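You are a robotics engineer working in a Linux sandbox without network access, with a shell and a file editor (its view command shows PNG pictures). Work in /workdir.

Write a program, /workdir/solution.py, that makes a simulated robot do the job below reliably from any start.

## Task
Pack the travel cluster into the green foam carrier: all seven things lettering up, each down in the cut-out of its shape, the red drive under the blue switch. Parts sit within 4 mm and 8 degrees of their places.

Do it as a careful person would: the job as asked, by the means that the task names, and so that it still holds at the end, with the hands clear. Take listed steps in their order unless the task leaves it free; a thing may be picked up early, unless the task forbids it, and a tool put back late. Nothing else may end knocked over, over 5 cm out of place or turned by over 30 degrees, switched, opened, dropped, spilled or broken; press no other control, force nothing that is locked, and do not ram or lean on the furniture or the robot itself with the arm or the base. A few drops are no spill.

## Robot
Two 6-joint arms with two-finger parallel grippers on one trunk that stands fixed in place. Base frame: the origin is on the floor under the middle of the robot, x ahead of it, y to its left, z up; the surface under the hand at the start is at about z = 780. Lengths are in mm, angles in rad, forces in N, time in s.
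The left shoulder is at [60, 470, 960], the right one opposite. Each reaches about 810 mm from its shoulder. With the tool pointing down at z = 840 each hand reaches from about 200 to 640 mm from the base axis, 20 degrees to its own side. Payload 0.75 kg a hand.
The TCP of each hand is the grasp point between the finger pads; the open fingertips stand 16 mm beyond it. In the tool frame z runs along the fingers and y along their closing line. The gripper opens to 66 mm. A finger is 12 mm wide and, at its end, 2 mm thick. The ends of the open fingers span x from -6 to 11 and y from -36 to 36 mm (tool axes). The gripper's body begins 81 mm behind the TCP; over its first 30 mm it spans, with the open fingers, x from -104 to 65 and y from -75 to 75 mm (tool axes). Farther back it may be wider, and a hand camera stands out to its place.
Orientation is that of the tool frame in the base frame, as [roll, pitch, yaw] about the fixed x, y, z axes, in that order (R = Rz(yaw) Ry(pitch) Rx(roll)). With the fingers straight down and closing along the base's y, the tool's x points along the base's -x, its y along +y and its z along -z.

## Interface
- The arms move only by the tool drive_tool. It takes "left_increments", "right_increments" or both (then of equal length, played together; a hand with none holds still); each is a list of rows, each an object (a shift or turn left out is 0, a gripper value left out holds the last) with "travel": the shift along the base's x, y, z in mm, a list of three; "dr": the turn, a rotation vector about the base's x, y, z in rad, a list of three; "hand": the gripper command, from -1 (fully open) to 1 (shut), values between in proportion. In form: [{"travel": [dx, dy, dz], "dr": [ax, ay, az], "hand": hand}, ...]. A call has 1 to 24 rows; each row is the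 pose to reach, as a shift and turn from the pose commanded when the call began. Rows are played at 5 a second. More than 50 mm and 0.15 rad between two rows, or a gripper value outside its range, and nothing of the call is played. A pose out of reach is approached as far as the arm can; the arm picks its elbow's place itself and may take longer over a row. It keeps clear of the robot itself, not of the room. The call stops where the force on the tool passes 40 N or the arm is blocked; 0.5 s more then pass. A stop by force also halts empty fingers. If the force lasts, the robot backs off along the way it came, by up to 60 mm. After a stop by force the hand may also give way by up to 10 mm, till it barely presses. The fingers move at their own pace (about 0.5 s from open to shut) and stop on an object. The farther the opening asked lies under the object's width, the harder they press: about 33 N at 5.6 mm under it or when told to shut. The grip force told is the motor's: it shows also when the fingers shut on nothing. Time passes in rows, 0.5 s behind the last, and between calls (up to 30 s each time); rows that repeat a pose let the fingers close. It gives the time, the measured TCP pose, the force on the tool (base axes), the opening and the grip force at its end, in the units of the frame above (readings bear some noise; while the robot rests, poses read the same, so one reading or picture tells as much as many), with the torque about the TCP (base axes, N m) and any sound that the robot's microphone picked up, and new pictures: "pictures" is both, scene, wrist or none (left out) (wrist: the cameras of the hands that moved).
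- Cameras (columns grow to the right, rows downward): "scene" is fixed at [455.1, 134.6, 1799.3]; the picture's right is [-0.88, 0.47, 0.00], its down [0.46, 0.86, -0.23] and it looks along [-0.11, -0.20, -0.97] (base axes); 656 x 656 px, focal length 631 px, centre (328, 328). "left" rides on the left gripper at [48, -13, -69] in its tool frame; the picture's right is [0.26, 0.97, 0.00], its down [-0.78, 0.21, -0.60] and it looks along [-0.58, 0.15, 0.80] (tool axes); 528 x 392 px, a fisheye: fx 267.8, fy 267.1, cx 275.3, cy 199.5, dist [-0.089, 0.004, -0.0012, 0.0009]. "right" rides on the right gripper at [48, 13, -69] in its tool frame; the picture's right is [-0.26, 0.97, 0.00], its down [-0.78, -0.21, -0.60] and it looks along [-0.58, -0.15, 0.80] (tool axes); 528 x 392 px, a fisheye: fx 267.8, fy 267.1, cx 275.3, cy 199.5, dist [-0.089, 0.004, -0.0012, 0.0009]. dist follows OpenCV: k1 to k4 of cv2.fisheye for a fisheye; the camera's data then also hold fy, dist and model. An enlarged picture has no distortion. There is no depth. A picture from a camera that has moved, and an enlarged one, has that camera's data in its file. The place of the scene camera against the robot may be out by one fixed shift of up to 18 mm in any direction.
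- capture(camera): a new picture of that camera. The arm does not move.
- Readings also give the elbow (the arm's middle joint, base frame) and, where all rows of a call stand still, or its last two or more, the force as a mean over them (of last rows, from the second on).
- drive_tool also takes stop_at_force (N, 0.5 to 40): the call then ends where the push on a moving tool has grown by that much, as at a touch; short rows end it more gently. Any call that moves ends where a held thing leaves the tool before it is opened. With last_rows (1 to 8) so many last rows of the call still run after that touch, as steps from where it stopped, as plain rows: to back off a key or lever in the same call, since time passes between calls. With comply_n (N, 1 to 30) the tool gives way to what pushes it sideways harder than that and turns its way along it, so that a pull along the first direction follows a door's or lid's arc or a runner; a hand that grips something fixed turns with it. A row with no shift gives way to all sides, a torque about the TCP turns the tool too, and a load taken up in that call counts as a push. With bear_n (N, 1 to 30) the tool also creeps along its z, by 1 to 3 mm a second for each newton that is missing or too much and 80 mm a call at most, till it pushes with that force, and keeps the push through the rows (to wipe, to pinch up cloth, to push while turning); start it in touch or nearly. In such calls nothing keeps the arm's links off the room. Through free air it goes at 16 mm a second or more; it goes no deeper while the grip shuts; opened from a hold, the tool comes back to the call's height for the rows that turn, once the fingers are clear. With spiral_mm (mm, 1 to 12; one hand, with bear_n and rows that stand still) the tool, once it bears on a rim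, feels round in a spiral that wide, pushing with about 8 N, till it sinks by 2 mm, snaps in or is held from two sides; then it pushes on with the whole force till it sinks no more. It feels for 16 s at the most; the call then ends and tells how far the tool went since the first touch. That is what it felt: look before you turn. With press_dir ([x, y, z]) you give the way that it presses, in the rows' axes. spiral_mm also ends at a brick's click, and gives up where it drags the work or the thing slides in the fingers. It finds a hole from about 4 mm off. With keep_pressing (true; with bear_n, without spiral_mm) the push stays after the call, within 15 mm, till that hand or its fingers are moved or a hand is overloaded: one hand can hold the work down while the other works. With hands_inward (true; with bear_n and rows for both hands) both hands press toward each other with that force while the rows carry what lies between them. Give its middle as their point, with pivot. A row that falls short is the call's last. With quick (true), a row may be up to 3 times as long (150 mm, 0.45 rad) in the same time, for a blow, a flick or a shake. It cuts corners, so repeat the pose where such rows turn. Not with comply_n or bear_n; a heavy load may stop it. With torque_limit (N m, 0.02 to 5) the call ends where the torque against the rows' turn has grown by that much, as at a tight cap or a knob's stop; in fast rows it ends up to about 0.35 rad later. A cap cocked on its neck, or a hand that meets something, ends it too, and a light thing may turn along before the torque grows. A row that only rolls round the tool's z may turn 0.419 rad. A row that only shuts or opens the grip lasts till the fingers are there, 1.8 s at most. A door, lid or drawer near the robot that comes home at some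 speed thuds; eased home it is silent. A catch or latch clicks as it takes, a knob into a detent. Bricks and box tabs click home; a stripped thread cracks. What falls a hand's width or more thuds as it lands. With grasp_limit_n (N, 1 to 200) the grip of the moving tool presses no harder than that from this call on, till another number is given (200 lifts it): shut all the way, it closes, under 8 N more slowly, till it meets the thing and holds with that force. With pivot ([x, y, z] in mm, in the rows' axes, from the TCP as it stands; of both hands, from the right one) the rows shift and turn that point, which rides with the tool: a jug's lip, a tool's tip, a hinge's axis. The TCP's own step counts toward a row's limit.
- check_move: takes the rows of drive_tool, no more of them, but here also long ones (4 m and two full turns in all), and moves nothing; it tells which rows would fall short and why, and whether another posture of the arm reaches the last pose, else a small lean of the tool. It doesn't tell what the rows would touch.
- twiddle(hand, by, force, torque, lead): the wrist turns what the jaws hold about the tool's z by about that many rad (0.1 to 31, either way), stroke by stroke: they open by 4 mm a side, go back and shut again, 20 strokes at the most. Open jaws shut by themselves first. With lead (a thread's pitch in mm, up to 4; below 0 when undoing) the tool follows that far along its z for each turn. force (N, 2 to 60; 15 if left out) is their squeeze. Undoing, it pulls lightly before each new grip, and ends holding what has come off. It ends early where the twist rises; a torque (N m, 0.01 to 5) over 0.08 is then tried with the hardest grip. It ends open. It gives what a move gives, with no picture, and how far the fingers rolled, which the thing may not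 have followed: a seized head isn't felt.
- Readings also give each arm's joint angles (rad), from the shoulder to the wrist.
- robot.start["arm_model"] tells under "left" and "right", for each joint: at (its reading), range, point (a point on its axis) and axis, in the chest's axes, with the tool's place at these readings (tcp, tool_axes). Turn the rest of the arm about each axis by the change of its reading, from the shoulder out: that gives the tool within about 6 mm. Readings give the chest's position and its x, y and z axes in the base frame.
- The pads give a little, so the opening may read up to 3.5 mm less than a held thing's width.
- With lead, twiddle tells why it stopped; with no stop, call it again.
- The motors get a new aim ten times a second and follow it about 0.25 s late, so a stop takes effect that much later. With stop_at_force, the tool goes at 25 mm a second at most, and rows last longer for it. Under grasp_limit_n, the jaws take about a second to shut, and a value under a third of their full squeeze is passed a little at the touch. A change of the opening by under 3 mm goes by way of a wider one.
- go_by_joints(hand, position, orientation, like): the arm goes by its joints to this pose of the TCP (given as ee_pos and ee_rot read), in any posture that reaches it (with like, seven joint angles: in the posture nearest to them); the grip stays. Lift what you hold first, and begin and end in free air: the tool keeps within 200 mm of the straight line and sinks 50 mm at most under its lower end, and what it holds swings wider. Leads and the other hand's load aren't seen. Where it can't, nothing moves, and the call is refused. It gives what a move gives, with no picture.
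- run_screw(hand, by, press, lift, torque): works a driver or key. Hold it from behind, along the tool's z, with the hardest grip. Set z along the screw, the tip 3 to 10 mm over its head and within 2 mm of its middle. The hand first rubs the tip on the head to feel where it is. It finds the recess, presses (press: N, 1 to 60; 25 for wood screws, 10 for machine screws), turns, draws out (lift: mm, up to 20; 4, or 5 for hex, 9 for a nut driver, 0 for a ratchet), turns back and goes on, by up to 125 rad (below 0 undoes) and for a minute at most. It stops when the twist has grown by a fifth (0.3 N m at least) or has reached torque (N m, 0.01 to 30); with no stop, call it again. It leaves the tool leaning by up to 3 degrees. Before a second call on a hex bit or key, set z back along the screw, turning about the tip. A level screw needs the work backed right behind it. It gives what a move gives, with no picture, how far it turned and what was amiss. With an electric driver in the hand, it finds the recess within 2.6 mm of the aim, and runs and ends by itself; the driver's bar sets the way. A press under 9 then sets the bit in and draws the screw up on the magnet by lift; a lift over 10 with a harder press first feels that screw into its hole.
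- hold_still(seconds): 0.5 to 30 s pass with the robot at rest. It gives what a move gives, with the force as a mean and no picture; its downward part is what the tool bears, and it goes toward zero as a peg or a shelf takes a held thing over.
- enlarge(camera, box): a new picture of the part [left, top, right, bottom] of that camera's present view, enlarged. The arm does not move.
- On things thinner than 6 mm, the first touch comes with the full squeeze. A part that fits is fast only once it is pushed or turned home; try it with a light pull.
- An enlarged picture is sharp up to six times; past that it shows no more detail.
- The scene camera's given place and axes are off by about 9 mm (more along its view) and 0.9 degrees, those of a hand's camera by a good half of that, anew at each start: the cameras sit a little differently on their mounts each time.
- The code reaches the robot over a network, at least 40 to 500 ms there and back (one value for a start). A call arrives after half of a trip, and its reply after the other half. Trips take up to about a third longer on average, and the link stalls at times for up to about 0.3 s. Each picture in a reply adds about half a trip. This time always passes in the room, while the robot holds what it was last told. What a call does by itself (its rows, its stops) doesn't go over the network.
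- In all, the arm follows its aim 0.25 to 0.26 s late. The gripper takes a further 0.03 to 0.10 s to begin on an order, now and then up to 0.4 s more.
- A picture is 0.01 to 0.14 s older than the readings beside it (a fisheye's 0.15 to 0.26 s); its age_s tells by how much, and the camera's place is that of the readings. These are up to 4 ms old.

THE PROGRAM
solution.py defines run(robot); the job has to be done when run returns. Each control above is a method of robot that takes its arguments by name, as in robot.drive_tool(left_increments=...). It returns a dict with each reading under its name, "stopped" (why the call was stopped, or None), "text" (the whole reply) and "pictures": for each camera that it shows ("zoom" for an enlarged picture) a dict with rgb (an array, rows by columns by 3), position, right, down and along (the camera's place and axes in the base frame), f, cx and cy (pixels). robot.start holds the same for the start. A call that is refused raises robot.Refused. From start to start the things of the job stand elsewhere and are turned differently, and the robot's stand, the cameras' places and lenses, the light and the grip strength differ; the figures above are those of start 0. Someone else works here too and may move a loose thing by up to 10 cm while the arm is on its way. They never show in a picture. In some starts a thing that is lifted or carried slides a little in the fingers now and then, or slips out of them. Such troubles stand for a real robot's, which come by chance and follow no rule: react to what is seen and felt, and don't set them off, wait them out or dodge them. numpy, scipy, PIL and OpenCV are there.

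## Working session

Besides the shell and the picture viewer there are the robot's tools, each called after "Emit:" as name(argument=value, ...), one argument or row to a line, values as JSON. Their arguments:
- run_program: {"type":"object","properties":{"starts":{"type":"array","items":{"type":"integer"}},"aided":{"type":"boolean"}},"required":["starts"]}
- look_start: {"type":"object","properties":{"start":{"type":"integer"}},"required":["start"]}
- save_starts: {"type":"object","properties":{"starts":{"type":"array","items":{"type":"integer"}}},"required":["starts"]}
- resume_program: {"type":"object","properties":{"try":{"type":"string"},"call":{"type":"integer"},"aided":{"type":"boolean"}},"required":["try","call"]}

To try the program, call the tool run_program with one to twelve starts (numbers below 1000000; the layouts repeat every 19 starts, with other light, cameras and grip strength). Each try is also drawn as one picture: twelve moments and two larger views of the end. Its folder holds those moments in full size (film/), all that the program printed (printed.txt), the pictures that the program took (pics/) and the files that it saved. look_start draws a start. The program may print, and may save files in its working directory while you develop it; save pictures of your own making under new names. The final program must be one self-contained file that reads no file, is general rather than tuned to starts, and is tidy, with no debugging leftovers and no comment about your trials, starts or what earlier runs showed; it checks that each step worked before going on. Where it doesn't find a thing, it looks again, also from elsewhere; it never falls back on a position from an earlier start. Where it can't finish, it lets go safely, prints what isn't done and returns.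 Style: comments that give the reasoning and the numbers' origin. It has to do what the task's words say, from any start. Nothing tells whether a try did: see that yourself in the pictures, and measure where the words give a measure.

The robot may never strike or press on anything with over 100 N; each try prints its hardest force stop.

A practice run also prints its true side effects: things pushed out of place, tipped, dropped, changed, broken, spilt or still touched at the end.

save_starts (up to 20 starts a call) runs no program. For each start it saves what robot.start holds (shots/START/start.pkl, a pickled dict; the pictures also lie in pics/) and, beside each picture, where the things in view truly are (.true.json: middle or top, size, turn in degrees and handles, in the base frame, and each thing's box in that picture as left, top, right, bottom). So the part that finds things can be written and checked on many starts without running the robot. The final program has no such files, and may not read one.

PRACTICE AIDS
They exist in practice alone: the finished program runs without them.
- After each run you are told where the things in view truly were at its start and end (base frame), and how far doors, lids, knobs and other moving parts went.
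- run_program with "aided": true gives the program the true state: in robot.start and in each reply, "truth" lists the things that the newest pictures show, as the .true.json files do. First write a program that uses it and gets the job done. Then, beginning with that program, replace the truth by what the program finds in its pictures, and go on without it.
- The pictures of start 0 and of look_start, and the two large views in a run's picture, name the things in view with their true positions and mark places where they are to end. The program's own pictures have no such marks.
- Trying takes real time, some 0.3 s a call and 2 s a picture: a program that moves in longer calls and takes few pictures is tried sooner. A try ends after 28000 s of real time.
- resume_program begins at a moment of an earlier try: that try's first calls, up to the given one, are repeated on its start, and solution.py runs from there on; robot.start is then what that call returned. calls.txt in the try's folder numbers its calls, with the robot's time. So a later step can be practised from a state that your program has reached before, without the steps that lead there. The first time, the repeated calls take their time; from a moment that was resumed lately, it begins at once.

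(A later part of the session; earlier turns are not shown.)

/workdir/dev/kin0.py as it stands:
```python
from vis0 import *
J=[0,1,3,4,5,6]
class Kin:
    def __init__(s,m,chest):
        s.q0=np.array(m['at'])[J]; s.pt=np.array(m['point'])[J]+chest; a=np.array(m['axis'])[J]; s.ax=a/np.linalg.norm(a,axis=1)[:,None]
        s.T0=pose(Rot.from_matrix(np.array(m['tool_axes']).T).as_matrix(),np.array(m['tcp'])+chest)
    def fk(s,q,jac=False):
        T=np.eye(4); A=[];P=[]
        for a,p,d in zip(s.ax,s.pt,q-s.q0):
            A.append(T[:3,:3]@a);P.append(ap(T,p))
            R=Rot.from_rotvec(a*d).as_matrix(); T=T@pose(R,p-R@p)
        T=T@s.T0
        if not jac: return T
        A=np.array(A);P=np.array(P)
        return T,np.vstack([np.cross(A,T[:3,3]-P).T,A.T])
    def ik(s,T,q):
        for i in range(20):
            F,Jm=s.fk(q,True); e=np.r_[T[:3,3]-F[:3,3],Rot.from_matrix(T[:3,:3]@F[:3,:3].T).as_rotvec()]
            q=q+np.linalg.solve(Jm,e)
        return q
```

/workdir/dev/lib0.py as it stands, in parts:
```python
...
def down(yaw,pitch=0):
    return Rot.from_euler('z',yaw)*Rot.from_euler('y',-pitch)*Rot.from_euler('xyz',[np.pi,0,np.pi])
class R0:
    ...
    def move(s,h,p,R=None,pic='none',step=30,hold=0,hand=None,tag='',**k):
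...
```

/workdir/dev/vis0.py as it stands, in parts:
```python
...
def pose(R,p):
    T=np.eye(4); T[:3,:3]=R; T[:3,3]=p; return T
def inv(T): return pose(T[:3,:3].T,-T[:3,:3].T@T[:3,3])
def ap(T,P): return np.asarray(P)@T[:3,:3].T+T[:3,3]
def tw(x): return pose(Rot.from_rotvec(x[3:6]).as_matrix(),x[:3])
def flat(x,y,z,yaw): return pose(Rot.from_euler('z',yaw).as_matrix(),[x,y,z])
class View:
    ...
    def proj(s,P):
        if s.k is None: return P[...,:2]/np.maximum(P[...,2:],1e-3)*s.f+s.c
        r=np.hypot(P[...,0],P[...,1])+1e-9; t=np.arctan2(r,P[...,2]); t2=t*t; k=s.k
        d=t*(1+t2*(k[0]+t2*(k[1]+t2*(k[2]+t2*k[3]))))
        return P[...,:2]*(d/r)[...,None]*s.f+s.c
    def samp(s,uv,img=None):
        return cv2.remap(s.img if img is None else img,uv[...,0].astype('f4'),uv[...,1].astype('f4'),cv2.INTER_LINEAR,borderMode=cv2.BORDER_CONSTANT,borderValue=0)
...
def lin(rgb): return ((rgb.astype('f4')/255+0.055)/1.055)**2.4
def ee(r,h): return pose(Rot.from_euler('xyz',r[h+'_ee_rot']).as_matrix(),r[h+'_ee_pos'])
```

```bash
cd /workdir; cat > /tmp/m.py <<'E'
import sys; sys.path.insert(0,'dev')
from vis0 import *
np.set_printoptions(precision=2,suppress=True,linewidth=200)
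data=[]
for s in (3,13):
  log=pickle.load(open(f'runs/007_start{s}/log.pkl','rb'))
  for gi,h in enumerate(('left','right')):
    L=[r for r in log if r['tag']=='f'+h]
    for i,(a,b) in enumerate(zip(L[::2],L[1::2])):
        if i==3: continue
        v=View(b['pictures']['zoom']); v.img=lin(v.rgb); data.append((len(data)//3,v,inv(v.T)@ee(a,h),[66,49.5,33][i]))
# x: xa,za, xb,zb, xb'(z=-15), yo, xo'(z=-8), yo'
x=np.array([6,16,-6,16,-12,2,12,12.]); M=np.zeros((4,6))
def model(x,w):
    P=[];N=[]
    for sg in(-1,1):
        A=np.array([x[0],0,x[1]]);B=np.array([x[2],0,x[3]]);B2=np.array([x[4],0,-15]);O=A+[0,x[5],0];O2=np.array([x[6],x[7],-8])
        for a,b,n in((O2,O,12),(O,A,1),(A,B,8),(B,B2,12)):
            for u in np.linspace(0,1,n+2)[1:-1]:
                P.append((a+(b-a)*u+[0,w/2,0])*[1,sg,1]);N.append((b-a)/np.linalg.norm(b-a)*[1,sg,1]*-sg)
    return np.array(P),np.array(N)
for L in (40,30,20,10,6,4,3,3):
    obs=[];ims=[]
    for g,v,X,w in data:
        P,Tn=model(x,w); Tc=X@tw(M[g]); uv=v.proj(ap(Tc,P)); t=v.proj(ap(Tc,P+Tn*.1))-uv; t/=np.linalg.norm(t,axis=1)[:,None]
        n=np.stack([t[:,1],-t[:,0]],1)
        s=np.arange(-L-3,L+3.01,.25)
        c=v.samp(uv[:,None]+n[:,None]*s[None,:,None])[...,1]
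        dg=(c[:,16:-8]-c[:,8:-16])*(c[:,:-24]<0.035); ss=s[12:-12]; j=dg.argmax(1); I=np.arange(len(j))
        ww=np.maximum(dg-0.5*dg[I,j][:,None],0)*(abs(ss[None]-ss[j][:,None])<2.6); off=(ww*ss).sum(1)/(ww.sum(1)+1e-9)
        ok=(dg[I,j]>.03)&(uv>5).all(1)&(uv<520).all(1); q=uv+n*off[:,None]; obs.append((ok,q,n))
        im=(255*(v.rgb/255)**.6).astype(np.uint8)
        for p in uv: cv2.circle(im,tuple(int(round(a)) for a in p),1,(255,0,0),-1)
        ims.append(im[80:380])
    def res(y):
        m=y[8:].reshape(4,6)
        return np.concatenate([(((v.proj(ap(X@tw(m[g]),model(y[:8],w)[0]))-q)*n).sum(1))[ok] for (g,v,X,w),(ok,q,n) in zip(data,obs)]+[(m/[3,3,3,.006,.006,.006]).ravel()*.3,[(y[0]-6)*3,(y[1]-16)*3],(y[:8]-x)*(1 if L>10 else .01)])
    r=least_squares(res,np.r_[x,M.ravel()],loss='cauchy',f_scale=max(.4,L/5),x_scale='jac')
    x=r.x[:8];M=r.x[8:].reshape(4,6)
    print(L,np.median(abs(r.fun)),x)
print(M*[1,1,1,57.3,57.3,57.3])
cv2.imwrite('/tmp/a.png',np.vstack([np.hstack(ims[i:i+3]) for i in(0,9)])[:,:,::-1])
E
python3 /tmp/m.py
```

```text
40 1.797142006840558 [ 5.49 17.29 -5.43  5.02 -7.5   4.35 13.14  4.6 ]
30 1.174595335780929 [ 5.81 15.91 -3.93  9.1  -6.91  3.15 12.65  7.15]
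20 0.9491652899557574 [ 6.11 15.74 -3.77 15.78 -7.8   2.12 12.18  8.82]
10 0.6434036099055265 [ 6.02 15.96 -4.12 16.12 -8.69  1.78 11.15 11.1 ]
6 0.5463040059659889 [ 6.01 15.98 -4.05 16.11 -8.75  1.69 11.02 11.42]
4 0.4504316924800935 [ 6.01 16.   -4.07 16.14 -8.71  1.71 10.89 11.8 ]
3 0.40259190787815863 [ 6.01 16.   -4.06 16.16 -8.69  1.7  10.87 11.85]
3 0.41792934691249106 [ 6.01 16.   -4.07 16.15 -8.7   1.7  10.85 11.89]
[[ 0.11  4.19 -0.66 -1.71 -0.07 -0.38]
 [ 1.26 -5.59  7.13  0.8   0.19 -0.54]
 [ 8.15 -1.62 -0.72 -0.31  0.05 -0.24]
 [ 7.4   2.57  2.41  1.46 -0.15  0.91]]
```

View /tmp/a.png

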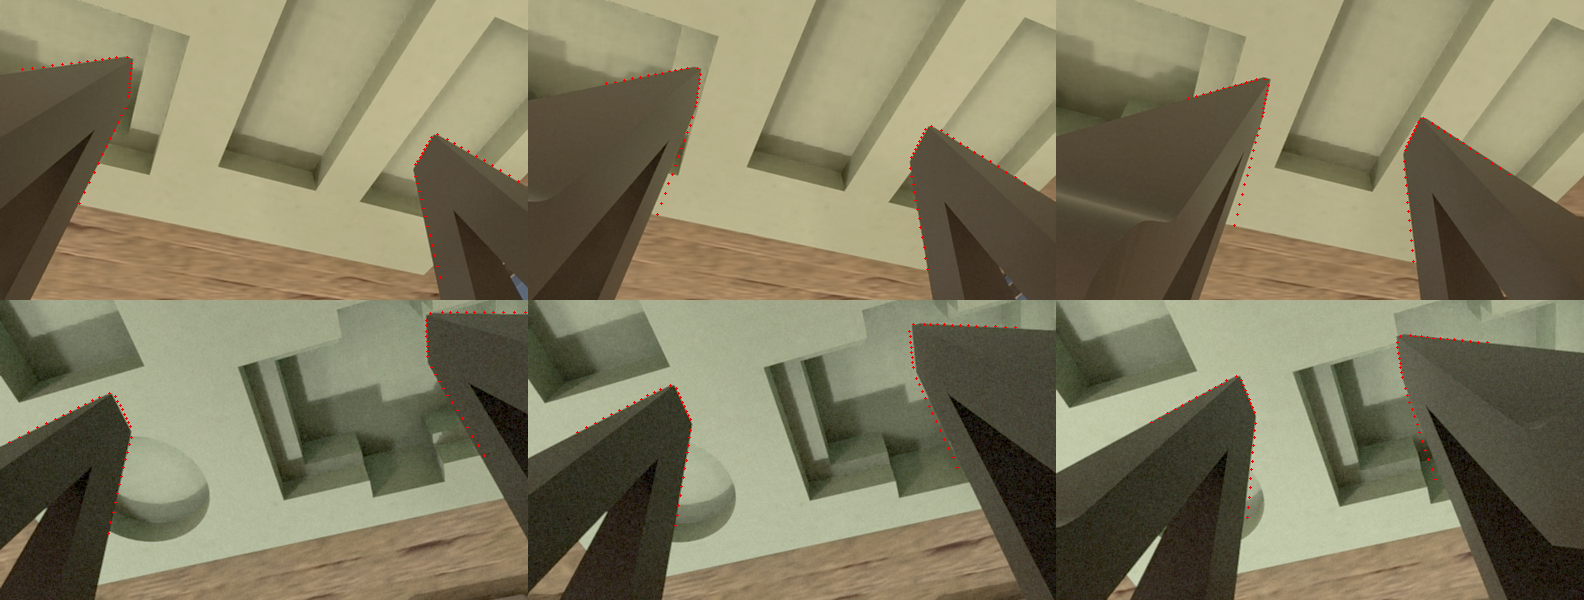

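```bash
cd /workdir; sed -i 's/x=np.array(\[6,16,-6,16,-12,2,12,12.\])/x=np.array([6,16,-4,16,-12,1.7,11,12.,2,0])/; s/B2=np.array(\[x\[4\],0,-15\])/B2=np.array([x[4],x[8],-15])/; s/A=np.array(\[x\[0\],0,x\[1\]\]);B=np.array(\[x\[2\],0,x\[3\]\])/A=np.array([x[0],x[9],x[1]]);B=np.array([x[2],x[9],x[3]])/; s/y\[8:\]/y[10:]/; s/y\[:8\]/y[:10]/g; s/r.x\[:8\]/r.x[:10]/; s/r.x\[8:\]/r.x[10:]/; s/(40,30,20,10,6,4,3,3)/(40,30,20,10,10,6,6,4,3,3)/' /tmp/m.py; python3 /tmp/m.py
```

```text
40 1.2389754931659356 [  5.96  16.7   -4.23   7.45 -12.68   4.75  12.42  11.     3.11   0.52]
30 0.6578536419869802 [  5.94  15.92  -3.68  11.96 -11.71   2.77  11.6   11.18   2.59   0.47]
20 0.6347546343632953 [  6.2   15.69  -4.    15.97 -13.14   2.02  11.33  11.95   2.82   0.35]
10 0.5163935277082772 [  6.02  16.04  -4.21  16.04 -14.45   1.85  10.54  13.26   3.03   0.25]
10 0.5039873888138029 [  6.02  16.01  -4.24  16.01 -14.34   1.79  10.69  12.86   3.     0.29]
6 0.4729229241904543 [  6.01  16.01  -4.23  15.97 -14.42   1.76  10.53  13.25   2.99   0.23]
6 0.4549628765921341 [  6.01  16.01  -4.23  15.95 -14.43   1.78  10.58  13.13   3.     0.22]
4 0.4470955249734245 [  6.01  16.01  -4.21  15.97 -14.48   1.75  10.53  13.16   2.95   0.19]
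3 0.36948142641989 [  6.01  16.01  -4.19  16.01 -14.51   1.71  10.62  12.86   2.89   0.14]
3 0.3228313287480098 [  6.01  16.01  -4.09  15.95 -15.01   1.73  10.44  13.3    2.98  -0.  ]
[[ 0.25  4.65 -1.04 -0.44 -0.07  0.29]
 [ 1.33 -5.78  6.9   0.17  0.36 -0.75]
 [ 8.14 -1.43 -0.62  0.09  0.06 -0.1 ]
 [ 7.77  2.29  1.47 -0.05 -0.32  0.34]]
```

```bash
cd /workdir; cat > solution.py <<'E'
import sys; sys.path.insert(0,'/workdir/dev')
from lib0 import *
from kin0 import *
def run(robot):
    a=R0(robot); st=robot.start; a.show=lambda *x:None
    h='left'; out=[]
    k=Kin(st['arm_model'][h],np.array(st['chest position']))
    a.cmd[h][1]=down(0)
    for p in ([430,130,850],):
        r=a.move(h,p,down(0),hold=2)
        q0=k.ik(pose(a.cmd[h][1].as_matrix(),a.cmd[h][0]),np.array(r[h+'_joint angles'])[J])
        for j,sc in enumerate([1,3,2,1.5,1.5,1.5]):
          row=[]
          for i in list(range(8,20))+list(range(18,-1,-1))+list(range(1,10)):
            q=q0.copy(); q[j]+=sc*i/1000
            T=k.fk(q); r=a.move(h,T[:3,3],Rot.from_matrix(T[:3,:3]),tag='j')
            row.append((sc*i,ee(r,h),np.array(r[h+'_joint angles'])[J]))
          out.append(row)
    pickle.dump((out,k.fk(q0,True)),open('out.pkl','wb'))
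E
cat > /tmp/m.py <<'E'
import sys,glob; sys.path.insert(0,'dev')
from kin0 import *
np.set_printoptions(precision=1,suppress=True,linewidth=250)
for f in sorted(glob.glob('runs/*/out.pkl')):
  out,(T,Jm)=pickle.load(open(f,'rb')); print(f)
  for j,row in enumerate(out):
    W=np.array([1,1,1,200,200,200]); T0=row[11][1]
    E=np.array([np.r_[t[:3,3]-T0[:3,3],Rot.from_matrix(t[:3,:3]@T0[:3,:3].T).as_rotvec()] for c,t,q in row])*W
    c=Jm[:,j]*W; d=E@c/(c@c)
    print(j,' '.join(f'{x:.1f}' for x in np.diff(d)*1e3),'| others',np.ptp(np.array([q for _,_,q in row]),axis=0)*1e3)
E
```

```text
(no output)
```

Emit:
run_program(
  starts=[1,22],
)

```text
start 1: the program ran to its end; ended at 194 s after 241 calls; force stops 0; side effects: none; picture: runs/008_start1/film.png
truly, at the start (base frame, mm): green foam carrier middle [474.0, 112.0, 797.0], turned 10.0 degrees; red pocket drive middle [453.0, -266.0, 788.0], turned 117.0 degrees; blue pocket switch middle [556.0, 319.0, 791.0], turned -101.0 degrees; white slim node middle [336.0, 320.0, 791.0], turned 17.0 degrees; white slim node middle [407.0, -62.0, 791.0], turned -102.0 degrees; orange battery middle [300.0, -65.0, 792.0], turned 45.0 degrees; black charger middle [471.0, -415.0, 794.0], turned -59.0 degrees; yellow puck aerial middle [533.0, -108.0, 791.0], turned 3.0 degrees; foam wedge middle [556.0, -313.0, 789.0], turned -90.0 degrees
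truly, at the end (base frame, mm): green foam carrier middle [474.0, 112.0, 797.0], turned 10.0 degrees; red pocket drive middle [453.0, -266.0, 788.0], turned 117.0 degrees; blue pocket switch middle [556.0, 319.0, 791.0], turned -101.0 degrees; white slim node middle [336.0, 320.0, 791.0], turned 17.0 degrees; white slim node middle [407.0, -62.0, 791.0], turned -102.0 degrees; orange battery middle [300.0, -65.0, 792.0], turned 45.0 degrees; black charger middle [471.0, -415.0, 794.0], turned -59.0 degrees; yellow puck aerial middle [533.0, -108.0, 791.0], turned 3.0 degrees; foam wedge middle [556.0, -313.0, 789.0], turned -90.0 degrees; router lead usb plug middle [715.0, -140.0, 784.0], turned 37.0 degrees; power bank middle [825.0, 80.0, 788.0], turned -90.0 degrees; charge level button middle [830.0, 80.0, 798.0], slid to -0.0 (shut 0.0, open 1.0)
truly, parts that move: charge level button slides from 0 (shut) to 1 (open) mm: -0 at the start, -0 to -0 on the way, -0 at the end

start 22: the program ran to its end; ended at 215 s after 241 calls; force stops 0; side effects: none; picture: runs/008_start22/film.png
truly, at the start (base frame, mm): green foam carrier middle [415.0, -45.0, 797.0], turned -90.0 degrees; red pocket drive middle [290.0, -171.0, 788.0], turned 81.0 degrees; blue pocket switch middle [500.0, 222.0, 791.0], turned 2.0 degrees; white slim node middle [329.0, 229.0, 791.0], turned 90.0 degrees; white slim node middle [530.0, -295.0, 791.0], turned -1.0 degrees; orange battery middle [357.0, -500.0, 792.0], turned -160.0 degrees; black charger middle [582.0, -116.0, 794.0], turned 119.0 degrees; yellow puck aerial middle [373.0, -371.0, 791.0], turned 141.0 degrees; foam wedge middle [556.0, -413.0, 789.0], turned -90.0 degrees; thin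 foam sliver middle [620.0, -466.0, 781.0], turned -90.0 degrees; router lead usb plug middle [715.0, -240.0, 784.0], turned 37.0 degrees
truly, at the end (base frame, mm): green foam carrier middle [415.0, -45.0, 797.0], turned -90.0 degrees; red pocket drive middle [290.0, -171.0, 788.0], turned 81.0 degrees; blue pocket switch middle [500.0, 222.0, 791.0], turned 2.0 degrees; white slim node middle [329.0, 229.0, 791.0], turned 90.0 degrees; white slim node middle [530.0, -295.0, 791.0], turned -1.0 degrees; orange battery middle [357.0, -500.0, 792.0], turned -160.0 degrees; black charger middle [582.0, -116.0, 794.0], turned 119.0 degrees; yellow puck aerial middle [373.0, -371.0, 791.0], turned 141.0 degrees; foam wedge middle [556.0, -413.0, 789.0], turned -90.0 degrees; power bank middle [825.0, -20.0, 788.0], turned -90.0 degrees; charge level button middle [830.0, -20.0, 798.0], slid to -0.0 (shut 0.0, open 1.0); thin foam sliver middle [620.0, -466.0, 781.0], turned -90.0 degrees; router lead usb plug middle [715.0, -240.0, 784.0], turned 37.0 degrees
truly, parts that move: charge level button slides from 0 (shut) to 1 (open) mm: -0 at the start, -0 to -0 on the way, -0 at the end
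```

```bash
cd /workdir; python3 /tmp/m.py
```

```text
runs/008_start1/out.pkl
0 2.9 0.0 1.4 2.4 0.1 1.1 0.1 1.7 1.1 0.5 1.2 0.0 0.0 -0.1 0.0 0.0 0.0 -0.1 0.0 -0.6 -1.7 0.0 -1.4 -1.2 -0.3 -1.8 -1.2 -0.1 -2.1 -0.1 0.0 -0.1 -0.1 0.0 0.0 -0.3 0.1 0.0 0.7 | others [12.  6.  7.  0.  0.  3.]
1 1.7 3.0 2.0 10.8 0.9 -0.1 1.8 3.2 0.1 -0.2 0.4 0.0 -0.1 0.0 -0.1 0.0 0.0 -0.3 -0.3 -0.1 -0.1 -0.7 -0.2 -0.0 -0.6 -3.4 -2.9 -5.0 -2.0 -5.8 0.1 -0.1 0.1 -0.4 -0.4 0.4 -0.2 0.6 1.3 | others [ 1. 24.  5.  5. 12.  8.]
2 6.0 4.9 0.2 4.0 6.3 -1.4 -2.5 2.6 -0.1 3.4 2.6 0.5 -1.3 -2.5 -0.9 -1.3 -3.5 -0.7 -1.8 -3.1 -1.2 -0.6 -5.7 -0.6 -1.8 -1.4 -4.5 -1.7 -0.6 -0.7 -0.2 -0.3 -0.3 -1.5 1.9 0.0 0.1 5.2 3.3 | others [ 2. 10. 33.  3.  9.  1.]
3 0.4 -0.7 0.2 0.6 0.4 0.2 6.1 -0.1 0.2 -0.2 9.4 0.0 -1.9 0.2 -0.2 0.0 -0.5 -0.4 -6.2 0.3 0.0 0.0 -1.0 -7.3 -0.7 -0.6 0.6 -0.2 -6.7 0.0 0.3 0.0 -0.7 2.3 0.0 0.5 0.0 0.0 0.0 | others [ 0.  3.  8. 25.  9.  3.]
4 0.2 0.2 0.9 0.0 0.0 0.4 11.9 0.0 -0.2 0.0 2.7 0.0 0.0 -2.3 -1.3 -0.2 -4.2 -0.7 0.2 -1.2 0.0 -0.5 -8.2 0.2 -4.1 1.0 -0.7 0.0 -0.2 -5.4 0.0 -0.0 0.2 0.2 0.0 1.8 0.4 1.8 0.4 | others [ 0.  2.  5.  5. 26.  3.]
5 -0.0 0.0 0.0 14.0 0.0 0.0 0.0 7.0 -0.0 -0.0 0.0 -0.0 0.0 -0.0 0.0 -0.0 0.0 -7.0 0.0 -0.0 -0.0 0.0 -0.0 -7.0 0.0 -0.0 0.0 -5.0 -0.0 -2.0 -0.0 0.0 0.0 0.0 -0.0 0.0 7.0 0.0 -0.0 | others [ 0.  2.  7.  3.  9. 21.]
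runs/008_start22/out.pkl
0 1.4 0.9 0.5 0.0 2.5 1.4 -0.0 2.6 0.0 2.1 0.0 0.1 0.0 0.0 0.0 0.0 -0.2 0.3 -1.9 0.0 -1.4 -0.1 -1.6 -2.1 -0.1 -0.1 -4.0 -0.1 -0.2 -0.1 -0.1 0.0 -0.1 0.0 -0.0 0.0 0.1 0.3 2.1 | others [12.  5.  5.  2.  4.  5.]
1 0.4 10.6 0.3 -0.1 2.5 6.9 1.0 1.5 3.3 2.0 2.4 -0.0 -0.1 0.1 0.0 -0.2 -0.3 0.0 -0.3 -0.1 0.1 -0.5 -1.9 -1.0 -8.6 0.3 -2.2 -0.3 -7.6 -0.2 -0.3 0.9 -0.1 -0.4 -0.2 1.0 -0.1 -1.3 0.7 | others [ 3. 33. 10.  2. 12.  8.]
2 0.5 1.3 0.2 4.2 -0.5 -0.4 -0.1 2.5 0.1 0.1 0.1 0.1 2.5 0.7 -1.2 -0.1 -4.7 -1.0 -0.2 -4.5 -1.1 -1.4 -4.9 -1.8 -0.1 -3.5 -0.7 -0.5 -5.4 -2.3 -0.3 0.9 1.8 0.0 0.4 2.9 4.5 0.3 4.4 | others [ 0. 15. 32.  0. 11.  5.]
3 3.0 0.0 0.9 0.0 0.0 9.7 1.0 0.0 -0.8 0.0 0.2 0.9 0.0 0.2 -0.2 0.0 0.2 -5.0 -0.2 0.0 -0.2 0.0 -5.5 -0.5 0.0 -0.2 -4.8 0.0 -0.2 0.0 -0.2 0.0 0.0 -0.2 0.0 0.4 3.1 0.0 0.2 | others [ 0.  2.  5. 17.  2.  5.]
4 1.1 0.0 1.0 7.6 0.0 -0.2 0.2 0.2 0.2 0.2 5.1 5.3 -1.0 0.7 -0.2 -6.4 -0.4 0.2 -0.5 -0.2 -5.7 0.0 0.0 -0.2 -0.9 -5.9 0.0 0.0 -0.2 -9.2 0.9 0.4 2.8 0.4 2.8 0.0 0.0 0.0 0.0 | others [ 0.  0.  4.  0. 27.  2.]
5 -0.0 7.0 0.0 -0.0 0.0 11.0 0.0 0.0 -0.0 3.0 2.0 -0.0 -0.0 0.0 0.0 0.0 -6.0 0.0 -0.0 0.0 0.0 -6.9 -0.0 -3.0 0.0 0.0 0.0 -5.0 -0.0 0.0 0.0 -0.0 0.0 0.0 0.0 -0.0 -0.0 0.0 7.0 | others [ 0.  0.  3.  5.  9. 23.]
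```

Emit:
save_starts(
  starts=[19,20,21,22,23,24,25,26,27,28,29,30,31,32,33,34,35,36,37],
)

```text
shots/19: start.pkl, pics/000_scene.true.json, pics/000_right.true.json, pics/000_left.true.json
shots/20: start.pkl, pics/000_scene.true.json, pics/000_right.true.json, pics/000_left.true.json
shots/21: start.pkl, pics/000_scene.true.json, pics/000_right.true.json, pics/000_left.true.json
shots/22: start.pkl, pics/000_scene.true.json, pics/000_right.true.json, pics/000_left.true.json
shots/23: start.pkl, pics/000_scene.true.json, pics/000_right.true.json, pics/000_left.true.json
shots/24: start.pkl, pics/000_scene.true.json, pics/000_right.true.json, pics/000_left.true.json
shots/25: start.pkl, pics/000_scene.true.json, pics/000_right.true.json, pics/000_left.true.json
shots/26: start.pkl, pics/000_scene.true.json, pics/000_right.true.json, pics/000_left.true.json
shots/27: start.pkl, pics/000_scene.true.json, pics/000_right.true.json, pics/000_left.true.json
shots/28: start.pkl, pics/000_scene.true.json, pics/000_right.true.json, pics/000_left.true.json
shots/29: start.pkl, pics/000_scene.true.json, pics/000_right.true.json, pics/000_left.true.json
shots/30: start.pkl, pics/000_scene.true.json, pics/000_right.true.json, pics/000_left.true.json
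shots/31: start.pkl, pics/000_scene.true.json, pics/000_right.true.json, pics/000_left.true.json
shots/32: start.pkl, pics/000_scene.true.json, pics/000_right.true.json, pics/000_left.true.json
shots/33: start.pkl, pics/000_scene.true.json, pics/000_right.true.json, pics/000_left.true.json
shots/34: start.pkl, pics/000_scene.true.json, pics/000_right.true.json, pics/000_left.true.json
shots/35: start.pkl, pics/000_scene.true.json, pics/000_right.true.json, pics/000_left.true.json
shots/36: start.pkl, pics/000_scene.true.json, pics/000_right.true.json, pics/000_left.true.json
shots/37: start.pkl, pics/000_scene.true.json, pics/000_right.true.json, pics/000_left.true.json
```

```bash
cd /workdir; cat > /tmp/m.py <<'E'
import sys,json; sys.path.insert(0,'dev')
from vis0 import *
np.set_printoptions(precision=2,suppress=True,linewidth=200)
ims=[]
for s in range(19,38):
    st=pickle.load(open(f'shots/{s}/start.pkl','rb'))
    p=st['pictures']; 
    print(s,p['scene']['position'],p['scene']['f'],p['left']['f'],p['left']['rgb'].shape,p['left']['cx'],p['right']['f'],json.load(open(f'shots/{s}/pics/000_scene.true.json'))['things'][0]['centre'])
    ims.append(np.vstack([cv2.resize(p['scene']['rgb'],(264,264),interpolation=cv2.INTER_AREA),cv2.resize(p['left']['rgb'],(264,196),interpolation=cv2.INTER_AREA),cv2.resize(p['right']['rgb'],(264,196),interpolation=cv2.INTER_AREA)]))
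cv2.imwrite('/tmp/a.png',np.vstack([np.hstack(ims[i:i+7]) for i in(0,7)])[:,:,::-1])
E
python3 /tmp/m.py
```

```text
19 [ 718.6 -283.6 2096.4] 886.2 267.8 (392, 528, 3) 275.3 267.8 [469.0, 111.0, 797.0]
20 [ 673.   -70.  1801.7] 544.8 267.8 (392, 528, 3) 275.3 267.8 [474.0, 112.0, 797.0]
21 [ 499.2   49.1 1798.5] 664.0 267.8 (392, 528, 3) 275.3 267.8 [457.0, 109.0, 797.0]
22 [ 708.8 -137.7 1760.9] 613.3 267.8 (392, 528, 3) 275.3 267.8 [415.0, -45.0, 797.0]
23 [ 625.6   54.9 1840.4] 554.1 267.8 (392, 528, 3) 275.3 267.8 [579.0, 93.0, 797.0]
24 [ 704.8  114.7 1757.8] 618.5 267.8 (392, 528, 3) 275.3 267.8 [489.0, 34.0, 797.0]
25 [ 672.1  113.  1793. ] 635.6 267.8 (392, 528, 3) 275.3 267.8 [440.0, 234.0, 797.0]
26 [ 582.3  -32.8 1815.5] 598.3 267.8 (392, 528, 3) 275.3 267.8 [527.0, 67.0, 797.0]
27 [ 657.8  -81.7 1728.8] 677.2 267.8 (392, 528, 3) 275.3 267.8 [469.0, 61.0, 797.0]
28 [ 649.3   52.3 1751.4] 712.2 267.8 (392, 528, 3) 275.3 267.8 [510.0, 17.0, 797.0]
29 [ 618.5  150.5 1793.8] 574.8 267.8 (392, 528, 3) 275.3 267.8 [376.0, 142.0, 797.0]
30 [ 483.4  -64.1 1859.2] 531.6 267.8 (392, 528, 3) 275.3 267.8 [542.0, -63.0, 797.0]
31 [ 595.5   69.3 1791.4] 657.8 267.8 (392, 528, 3) 275.3 267.8 [600.0, 120.0, 797.0]
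32 [ 577.7  188.4 1777.2] 571.4 267.8 (392, 528, 3) 275.3 267.8 [415.0, 55.0, 797.0]
33 [ 617.3 -317.8 1791.8] 617.5 267.8 (392, 528, 3) 275.3 267.8 [562.0, 0.0, 797.0]
34 [ 598.4   55.1 2191.3] 901.2 267.8 (392, 528, 3) 275.3 267.8 [443.0, -27.0, 797.0]
35 [ 458.2  -87.  1817.4] 574.1 267.8 (392, 528, 3) 275.3 267.8 [520.0, 30.0, 797.0]
36 [ 754.4  -13.8 1798.7] 572.4 267.8 (392, 528, 3) 275.3 267.8 [572.0, 125.0, 797.0]
37 [ 717.8  -20.3 1809.9] 587.4 267.8 (392, 528, 3) 275.3 267.8 [441.0, -62.0, 797.0]
```

View /tmp/a.png

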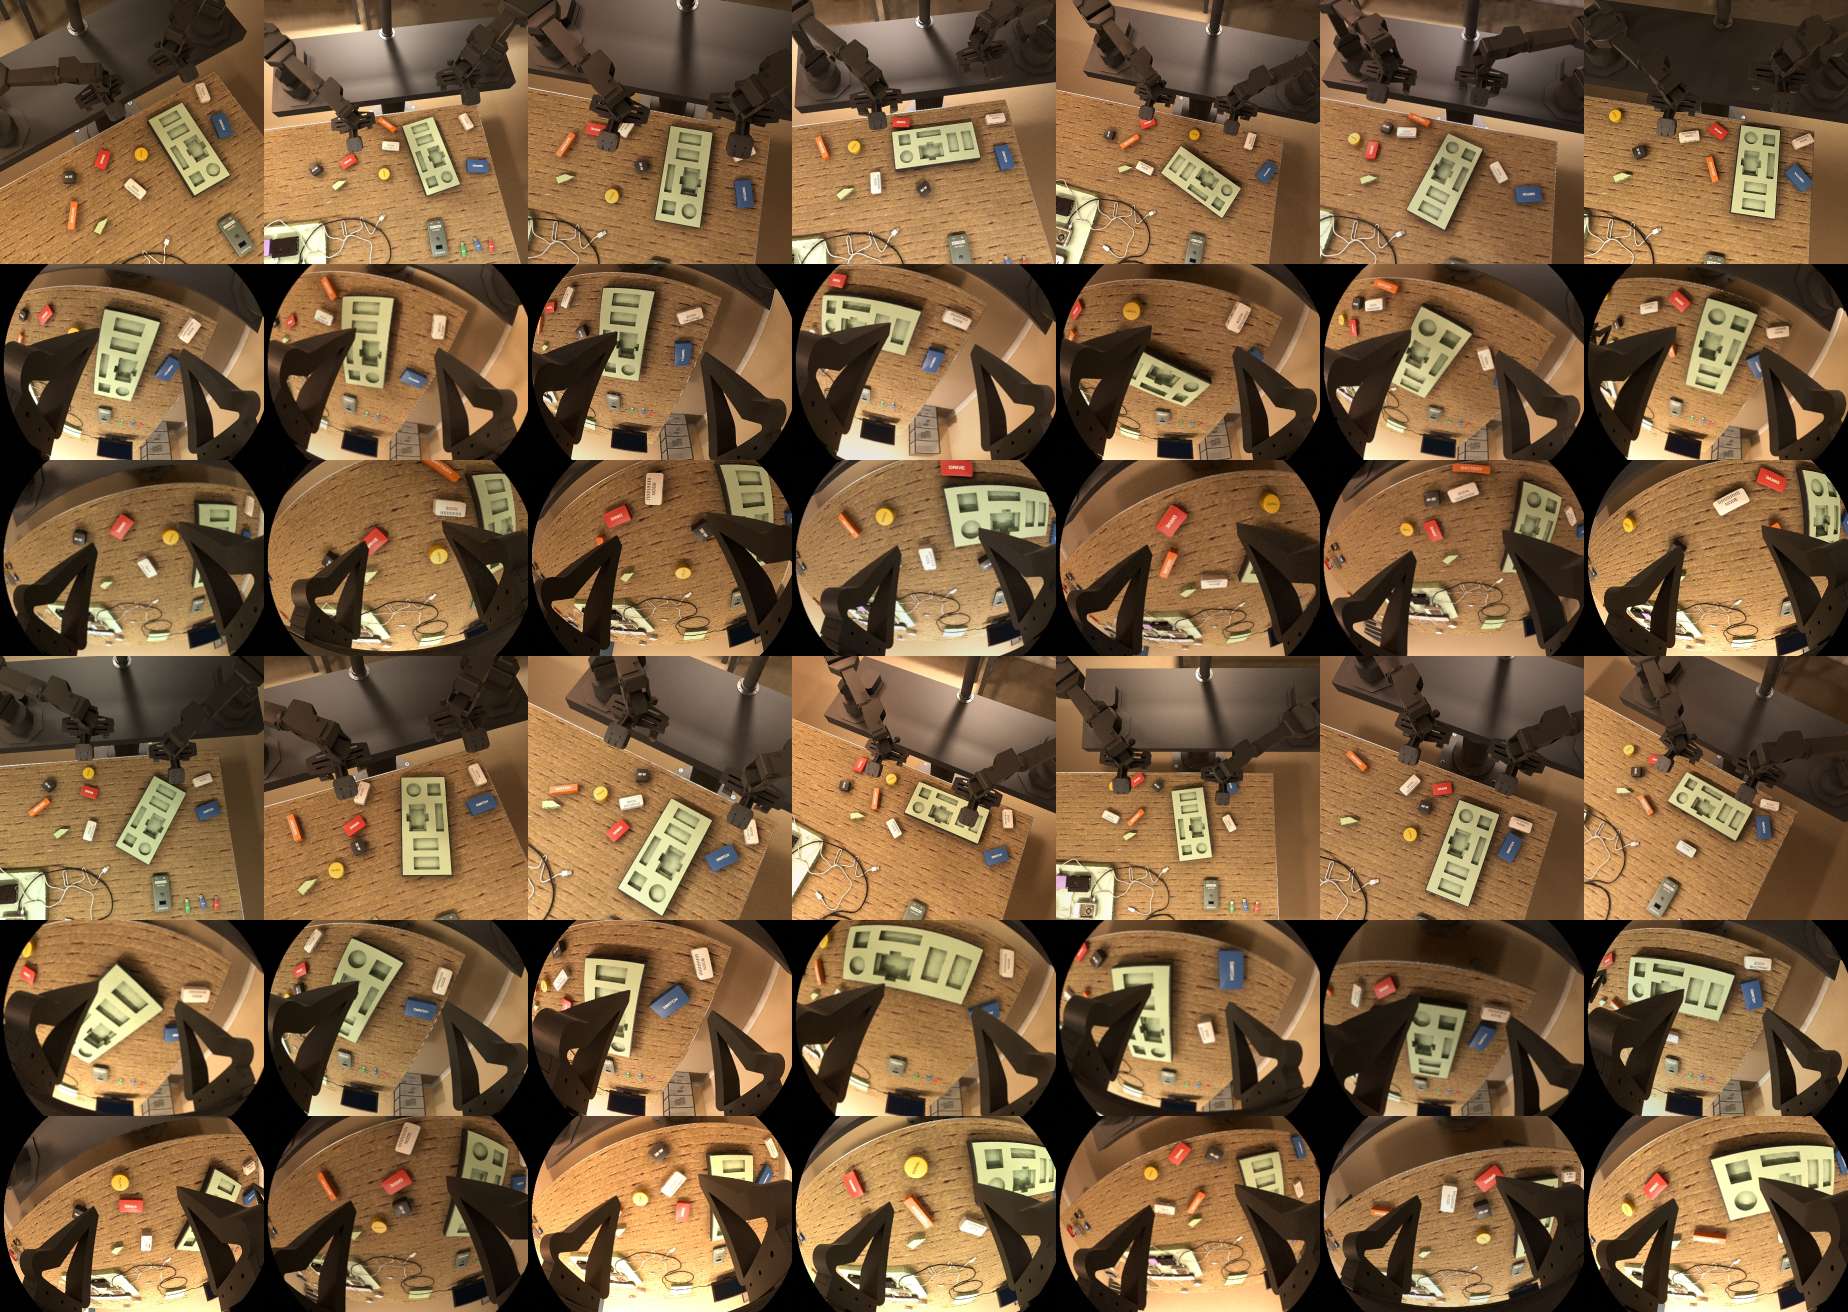

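```bash
cd /workdir; cat > /tmp/m.py <<'E'
import sys,json; sys.path.insert(0,'dev')
from vis0 import *
np.set_printoptions(precision=2,suppress=True,linewidth=200)
def feat(rgb):
    l=np.log(rgb.astype('f4')+6); return np.stack([l[...,0]-l[...,1],l[...,2]-l[...,1],l[...,1]],-1)
S={}
for s in range(38):
    st=pickle.load(open(f'shots/{s}/start.pkl','rb'))
    for cam in('scene','left','right'):
        v=View(st['pictures'][cam]); F=feat(cv2.GaussianBlur(v.rgb,(0,0),.7))
        X,Y=np.meshgrid(np.arange(320,640,8.),np.arange(-400,300,8.))
        uv=v.proj(ap(inv(v.T),np.stack([X,Y,0*X+780],-1))); c=v.samp(uv).reshape(-1,3)
        c=c[(c[:,0]>80)&(c[:,0]>c[:,1]*1.05)]
        wood=np.median(feat(c),0); S.setdefault((cam=='scene','wood'),[]).append(wood)
        for t in json.load(open(f'shots/{s}/pics/000_{cam}.true.json'))['things']:
            if 'box' not in t or 'size' not in t: continue
            n=t['name'].split()[-1]
            l,tp,r,b=t['box']
            if cam!='scene' : continue
            if min(l,tp)<0 or max(r,b)>655: continue
            cx,cy=(l+r)//2,(tp+b)//2; k=5 if n!='carrier' else 40
            f=np.median(F[cy-k:cy+k+1,cx-k:cx+k+1].reshape(-1,3),0)-wood
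            S.setdefault((True,n),[]).append(f)
for k,v in S.items():
    v=np.array(v); print(k,len(v)); print(np.percentile(v,[5,20,50,80,95],axis=0).T)
E
python3 /tmp/m.py
```

```text
(True, 'wood') 38
[[ 0.27  0.29  0.32  0.34  0.34]
 [-0.5  -0.48 -0.47 -0.45 -0.43]
 [ 4.61  4.69  4.75  4.85  4.9 ]]
(True, 'carrier') 38
[[-0.31 -0.29 -0.29 -0.28 -0.26]
 [ 0.11  0.12  0.13  0.14  0.15]
 [ 0.26  0.34  0.4   0.48  0.55]]
(True, 'drive') 38
[[ 0.01  0.17  0.3   0.48  0.59]
 [ 0.15  0.19  0.24  0.27  0.34]
 [-0.34 -0.23 -0.01  0.13  0.3 ]]
(True, 'switch') 38
[[-0.55 -0.38 -0.32 -0.28 -0.24]
 [ 0.44  0.46  0.51  0.58  0.72]
 [-0.32 -0.14 -0.03  0.09  0.15]]
(True, 'node') 76
[[-0.28 -0.25 -0.18 -0.13 -0.11]
 [ 0.23  0.25  0.27  0.3   0.35]
 [-0.    0.44  0.51  0.62  0.7 ]]
(True, 'battery') 38
[[-0.08 -0.01  0.08  0.17  0.29]
 [-0.16 -0.04  0.06  0.15  0.2 ]
 [ 0.06  0.2   0.33  0.39  0.42]]
(True, 'charger') 38
[[-0.21 -0.18 -0.16 -0.13 -0.09]
 [ 0.26  0.27  0.29  0.32  0.33]
 [-0.49 -0.45 -0.18 -0.05  0.03]]
(True, 'aerial') 38
[[-0.18 -0.13 -0.07 -0.    0.02]
 [-1.05 -0.88 -0.63 -0.41 -0.28]
 [ 0.27  0.42  0.49  0.54  0.6 ]]
(True, 'wedge') 30
[[-0.32 -0.31 -0.3  -0.29 -0.28]
 [ 0.05  0.06  0.08  0.1   0.16]
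 [ 0.58  0.64  0.68  0.74  0.8 ]]
(True, 'plug') 11
[[-0.31 -0.3  -0.28 -0.25 -0.23]
 [ 0.33  0.35  0.37  0.39  0.41]
 [ 0.54  0.66  0.71  0.77  0.8 ]]
(False, 'wood') 76
[[ 0.26  0.3   0.32  0.34  0.36]
 [-0.5  -0.48 -0.47 -0.45 -0.42]
 [ 4.56  4.68  4.76  4.87  4.97]]
(True, 'sliver') 5
[[-0.07 -0.07 -0.06 -0.03 -0.03]
 [ 0.02  0.02  0.02  0.03  0.03]
 [ 0.18  0.2   0.33  0.33  0.34]]
```

```bash
cd /workdir; cat > /tmp/m.py <<'E'
import sys,json; sys.path.insert(0,'dev')
from vis0 import *
np.set_printoptions(precision=2,suppress=True,linewidth=200)
def feat(rgb):
    l=np.log(rgb.astype('f4')+6); return np.stack([l[...,0]-l[...,1],l[...,2]-l[...,1],l[...,1]],-1)
S={}
im=np.full((900,1500,3),255,np.uint8)
COL={'wood':(150,100,50),'carrier':(0,160,0),'drive':(255,0,0),'switch':(0,0,255),'node':(200,0,200),'battery':(255,140,0),'charger':(0,0,0),'aerial':(200,200,0)}
def put(f,n):
    if n not in COL: return
    cv2.circle(im,(int(300+f[0]*350),int(380-f[1]*300)),2,COL[n],-1)
    cv2.circle(im,(int(1250+f[2]*220),int(380-f[1]*300)),2,COL[n],-1)
for s in range(38):
    st=pickle.load(open(f'shots/{s}/start.pkl','rb'))
    for cam in('scene','left','right'):
        v=View(st['pictures'][cam]); F=feat(cv2.GaussianBlur(v.rgb,(0,0),.7))
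        X,Y=np.meshgrid(np.arange(320,640,8.),np.arange(-400,300,8.))
        uv=v.proj(ap(inv(v.T),np.stack([X,Y,0*X+780],-1))); c=v.samp(uv,cv2.GaussianBlur(v.rgb,(0,0),.7)).reshape(-1,3)
        c=c[(c[:,0]>80)&(c[:,0]>c[:,1]*1.05)]
        wood=np.median(feat(c),0)
        for f in feat(c)[::150]: put(f-wood,'wood')
        for t in json.load(open(f'shots/{s}/pics/000_{cam}.true.json'))['things']:
            if 'box' not in t or 'size' not in t: continue
            n=t['name'].split()[-1]; l,tp,r,b=t['box']
            if min(l,tp)<0 or r>v.rgb.shape[1] or b>v.rgb.shape[0]: continue
            T=inv(v.T)@flat(*t['centre'],np.radians(t['yaw'])); sz=np.array(t['size'])/2
            C=v.proj(ap(T,np.array([[i,j,k] for i in(-1,1) for j in(-1,1) for k in(-1,1)])*sz))
            sh=np.array([l+r,tp+b])/2-(C.min(0)+C.max(0))/2
            if cam=='scene' and np.abs(np.ptp(C,axis=0)-[r-l,b-tp]).max()>7 and n!='aerial': continue
            if cam!='scene' and (np.abs(np.ptp(C,axis=0)-[r-l,b-tp]).max()>14 or tp>150): continue
            g=np.array([[i,j,1] for i in np.linspace(-.7,.7,9) for j in(-.65,.65)]+[[i,j,1] for i in (-.8,.8) for j in(-.4,0,.4)])*sz*([.8,.8,1] if n=='aerial' else 1)
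            f=v.samp((v.proj(ap(T,g))+sh)[None],F)[0]-wood
            m=np.median(f,0); S.setdefault(n,[]).append(m); put(m,n)
for k,v in S.items():
    v=np.array(v); print(k,len(v)); print(np.percentile(v,[3,15,50,85,97],axis=0).T)
for i in np.arange(-1,2,.5):
    cv2.line(im,(int(300+i*350),0),(int(300+i*350),900),(200,200,200)); cv2.line(im,(0,int(380-i*300)),(1500,int(380-i*300)),(200,200,200))
cv2.imwrite('/tmp/a.png',im[:,:,::-1])
E
python3 /tmp/m.py
```

```text
carrier 51
[[-0.31 -0.3  -0.29 -0.27 -0.19]
 [ 0.11  0.11  0.13  0.14  0.14]
 [-0.59  0.19  0.38  0.5   0.55]]
switch 52
[[-0.58 -0.57 -0.55 -0.51 -0.32]
 [ 0.56  0.7   0.73  0.74  0.75]
 [-0.65 -0.41 -0.31 -0.22 -0.17]]
node 125
[[-0.31 -0.26 -0.17 -0.13 -0.11]
 [ 0.22  0.24  0.26  0.33  0.39]
 [-1.13  0.42  0.54  0.69  0.77]]
battery 65
[[-0.17  0.08  0.26  0.38  0.44]
 [-0.58 -0.38 -0.2   0.03  0.41]
 [-2.75 -0.13  0.16  0.24  0.32]]
charger 68
[[-0.2  -0.14 -0.11 -0.08 -0.05]
 [ 0.17  0.26  0.28  0.31  0.42]
 [-2.78 -0.73 -0.54 -0.39 -0.19]]
aerial 80
[[-0.3  -0.19 -0.07  0.    0.02]
 [-1.21 -0.88 -0.52 -0.15  0.45]
 [-2.98  0.29  0.5   0.6   0.65]]
plug 1
[[-0.3  -0.3  -0.3  -0.3  -0.3 ]
 [ 0.38  0.38  0.38  0.38  0.38]
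 [ 0.85  0.85  0.85  0.85  0.85]]
drive 78
[[ 0.44  0.57  0.72  0.82  0.89]
 [ 0.1   0.13  0.16  0.22  0.26]
 [-0.65 -0.52 -0.38 -0.22 -0.11]]
wedge 14
[[-0.29 -0.25 -0.21 -0.16 -0.09]
 [ 0.01  0.03  0.05  0.09  0.11]
 [-0.55  0.18  0.3   0.45  0.48]]
sliver 5
[[-0.14 -0.14 -0.13 -0.12 -0.12]
 [ 0.06  0.07  0.08  0.09  0.09]
 [ 0.35  0.36  0.4   0.46  0.47]]
```

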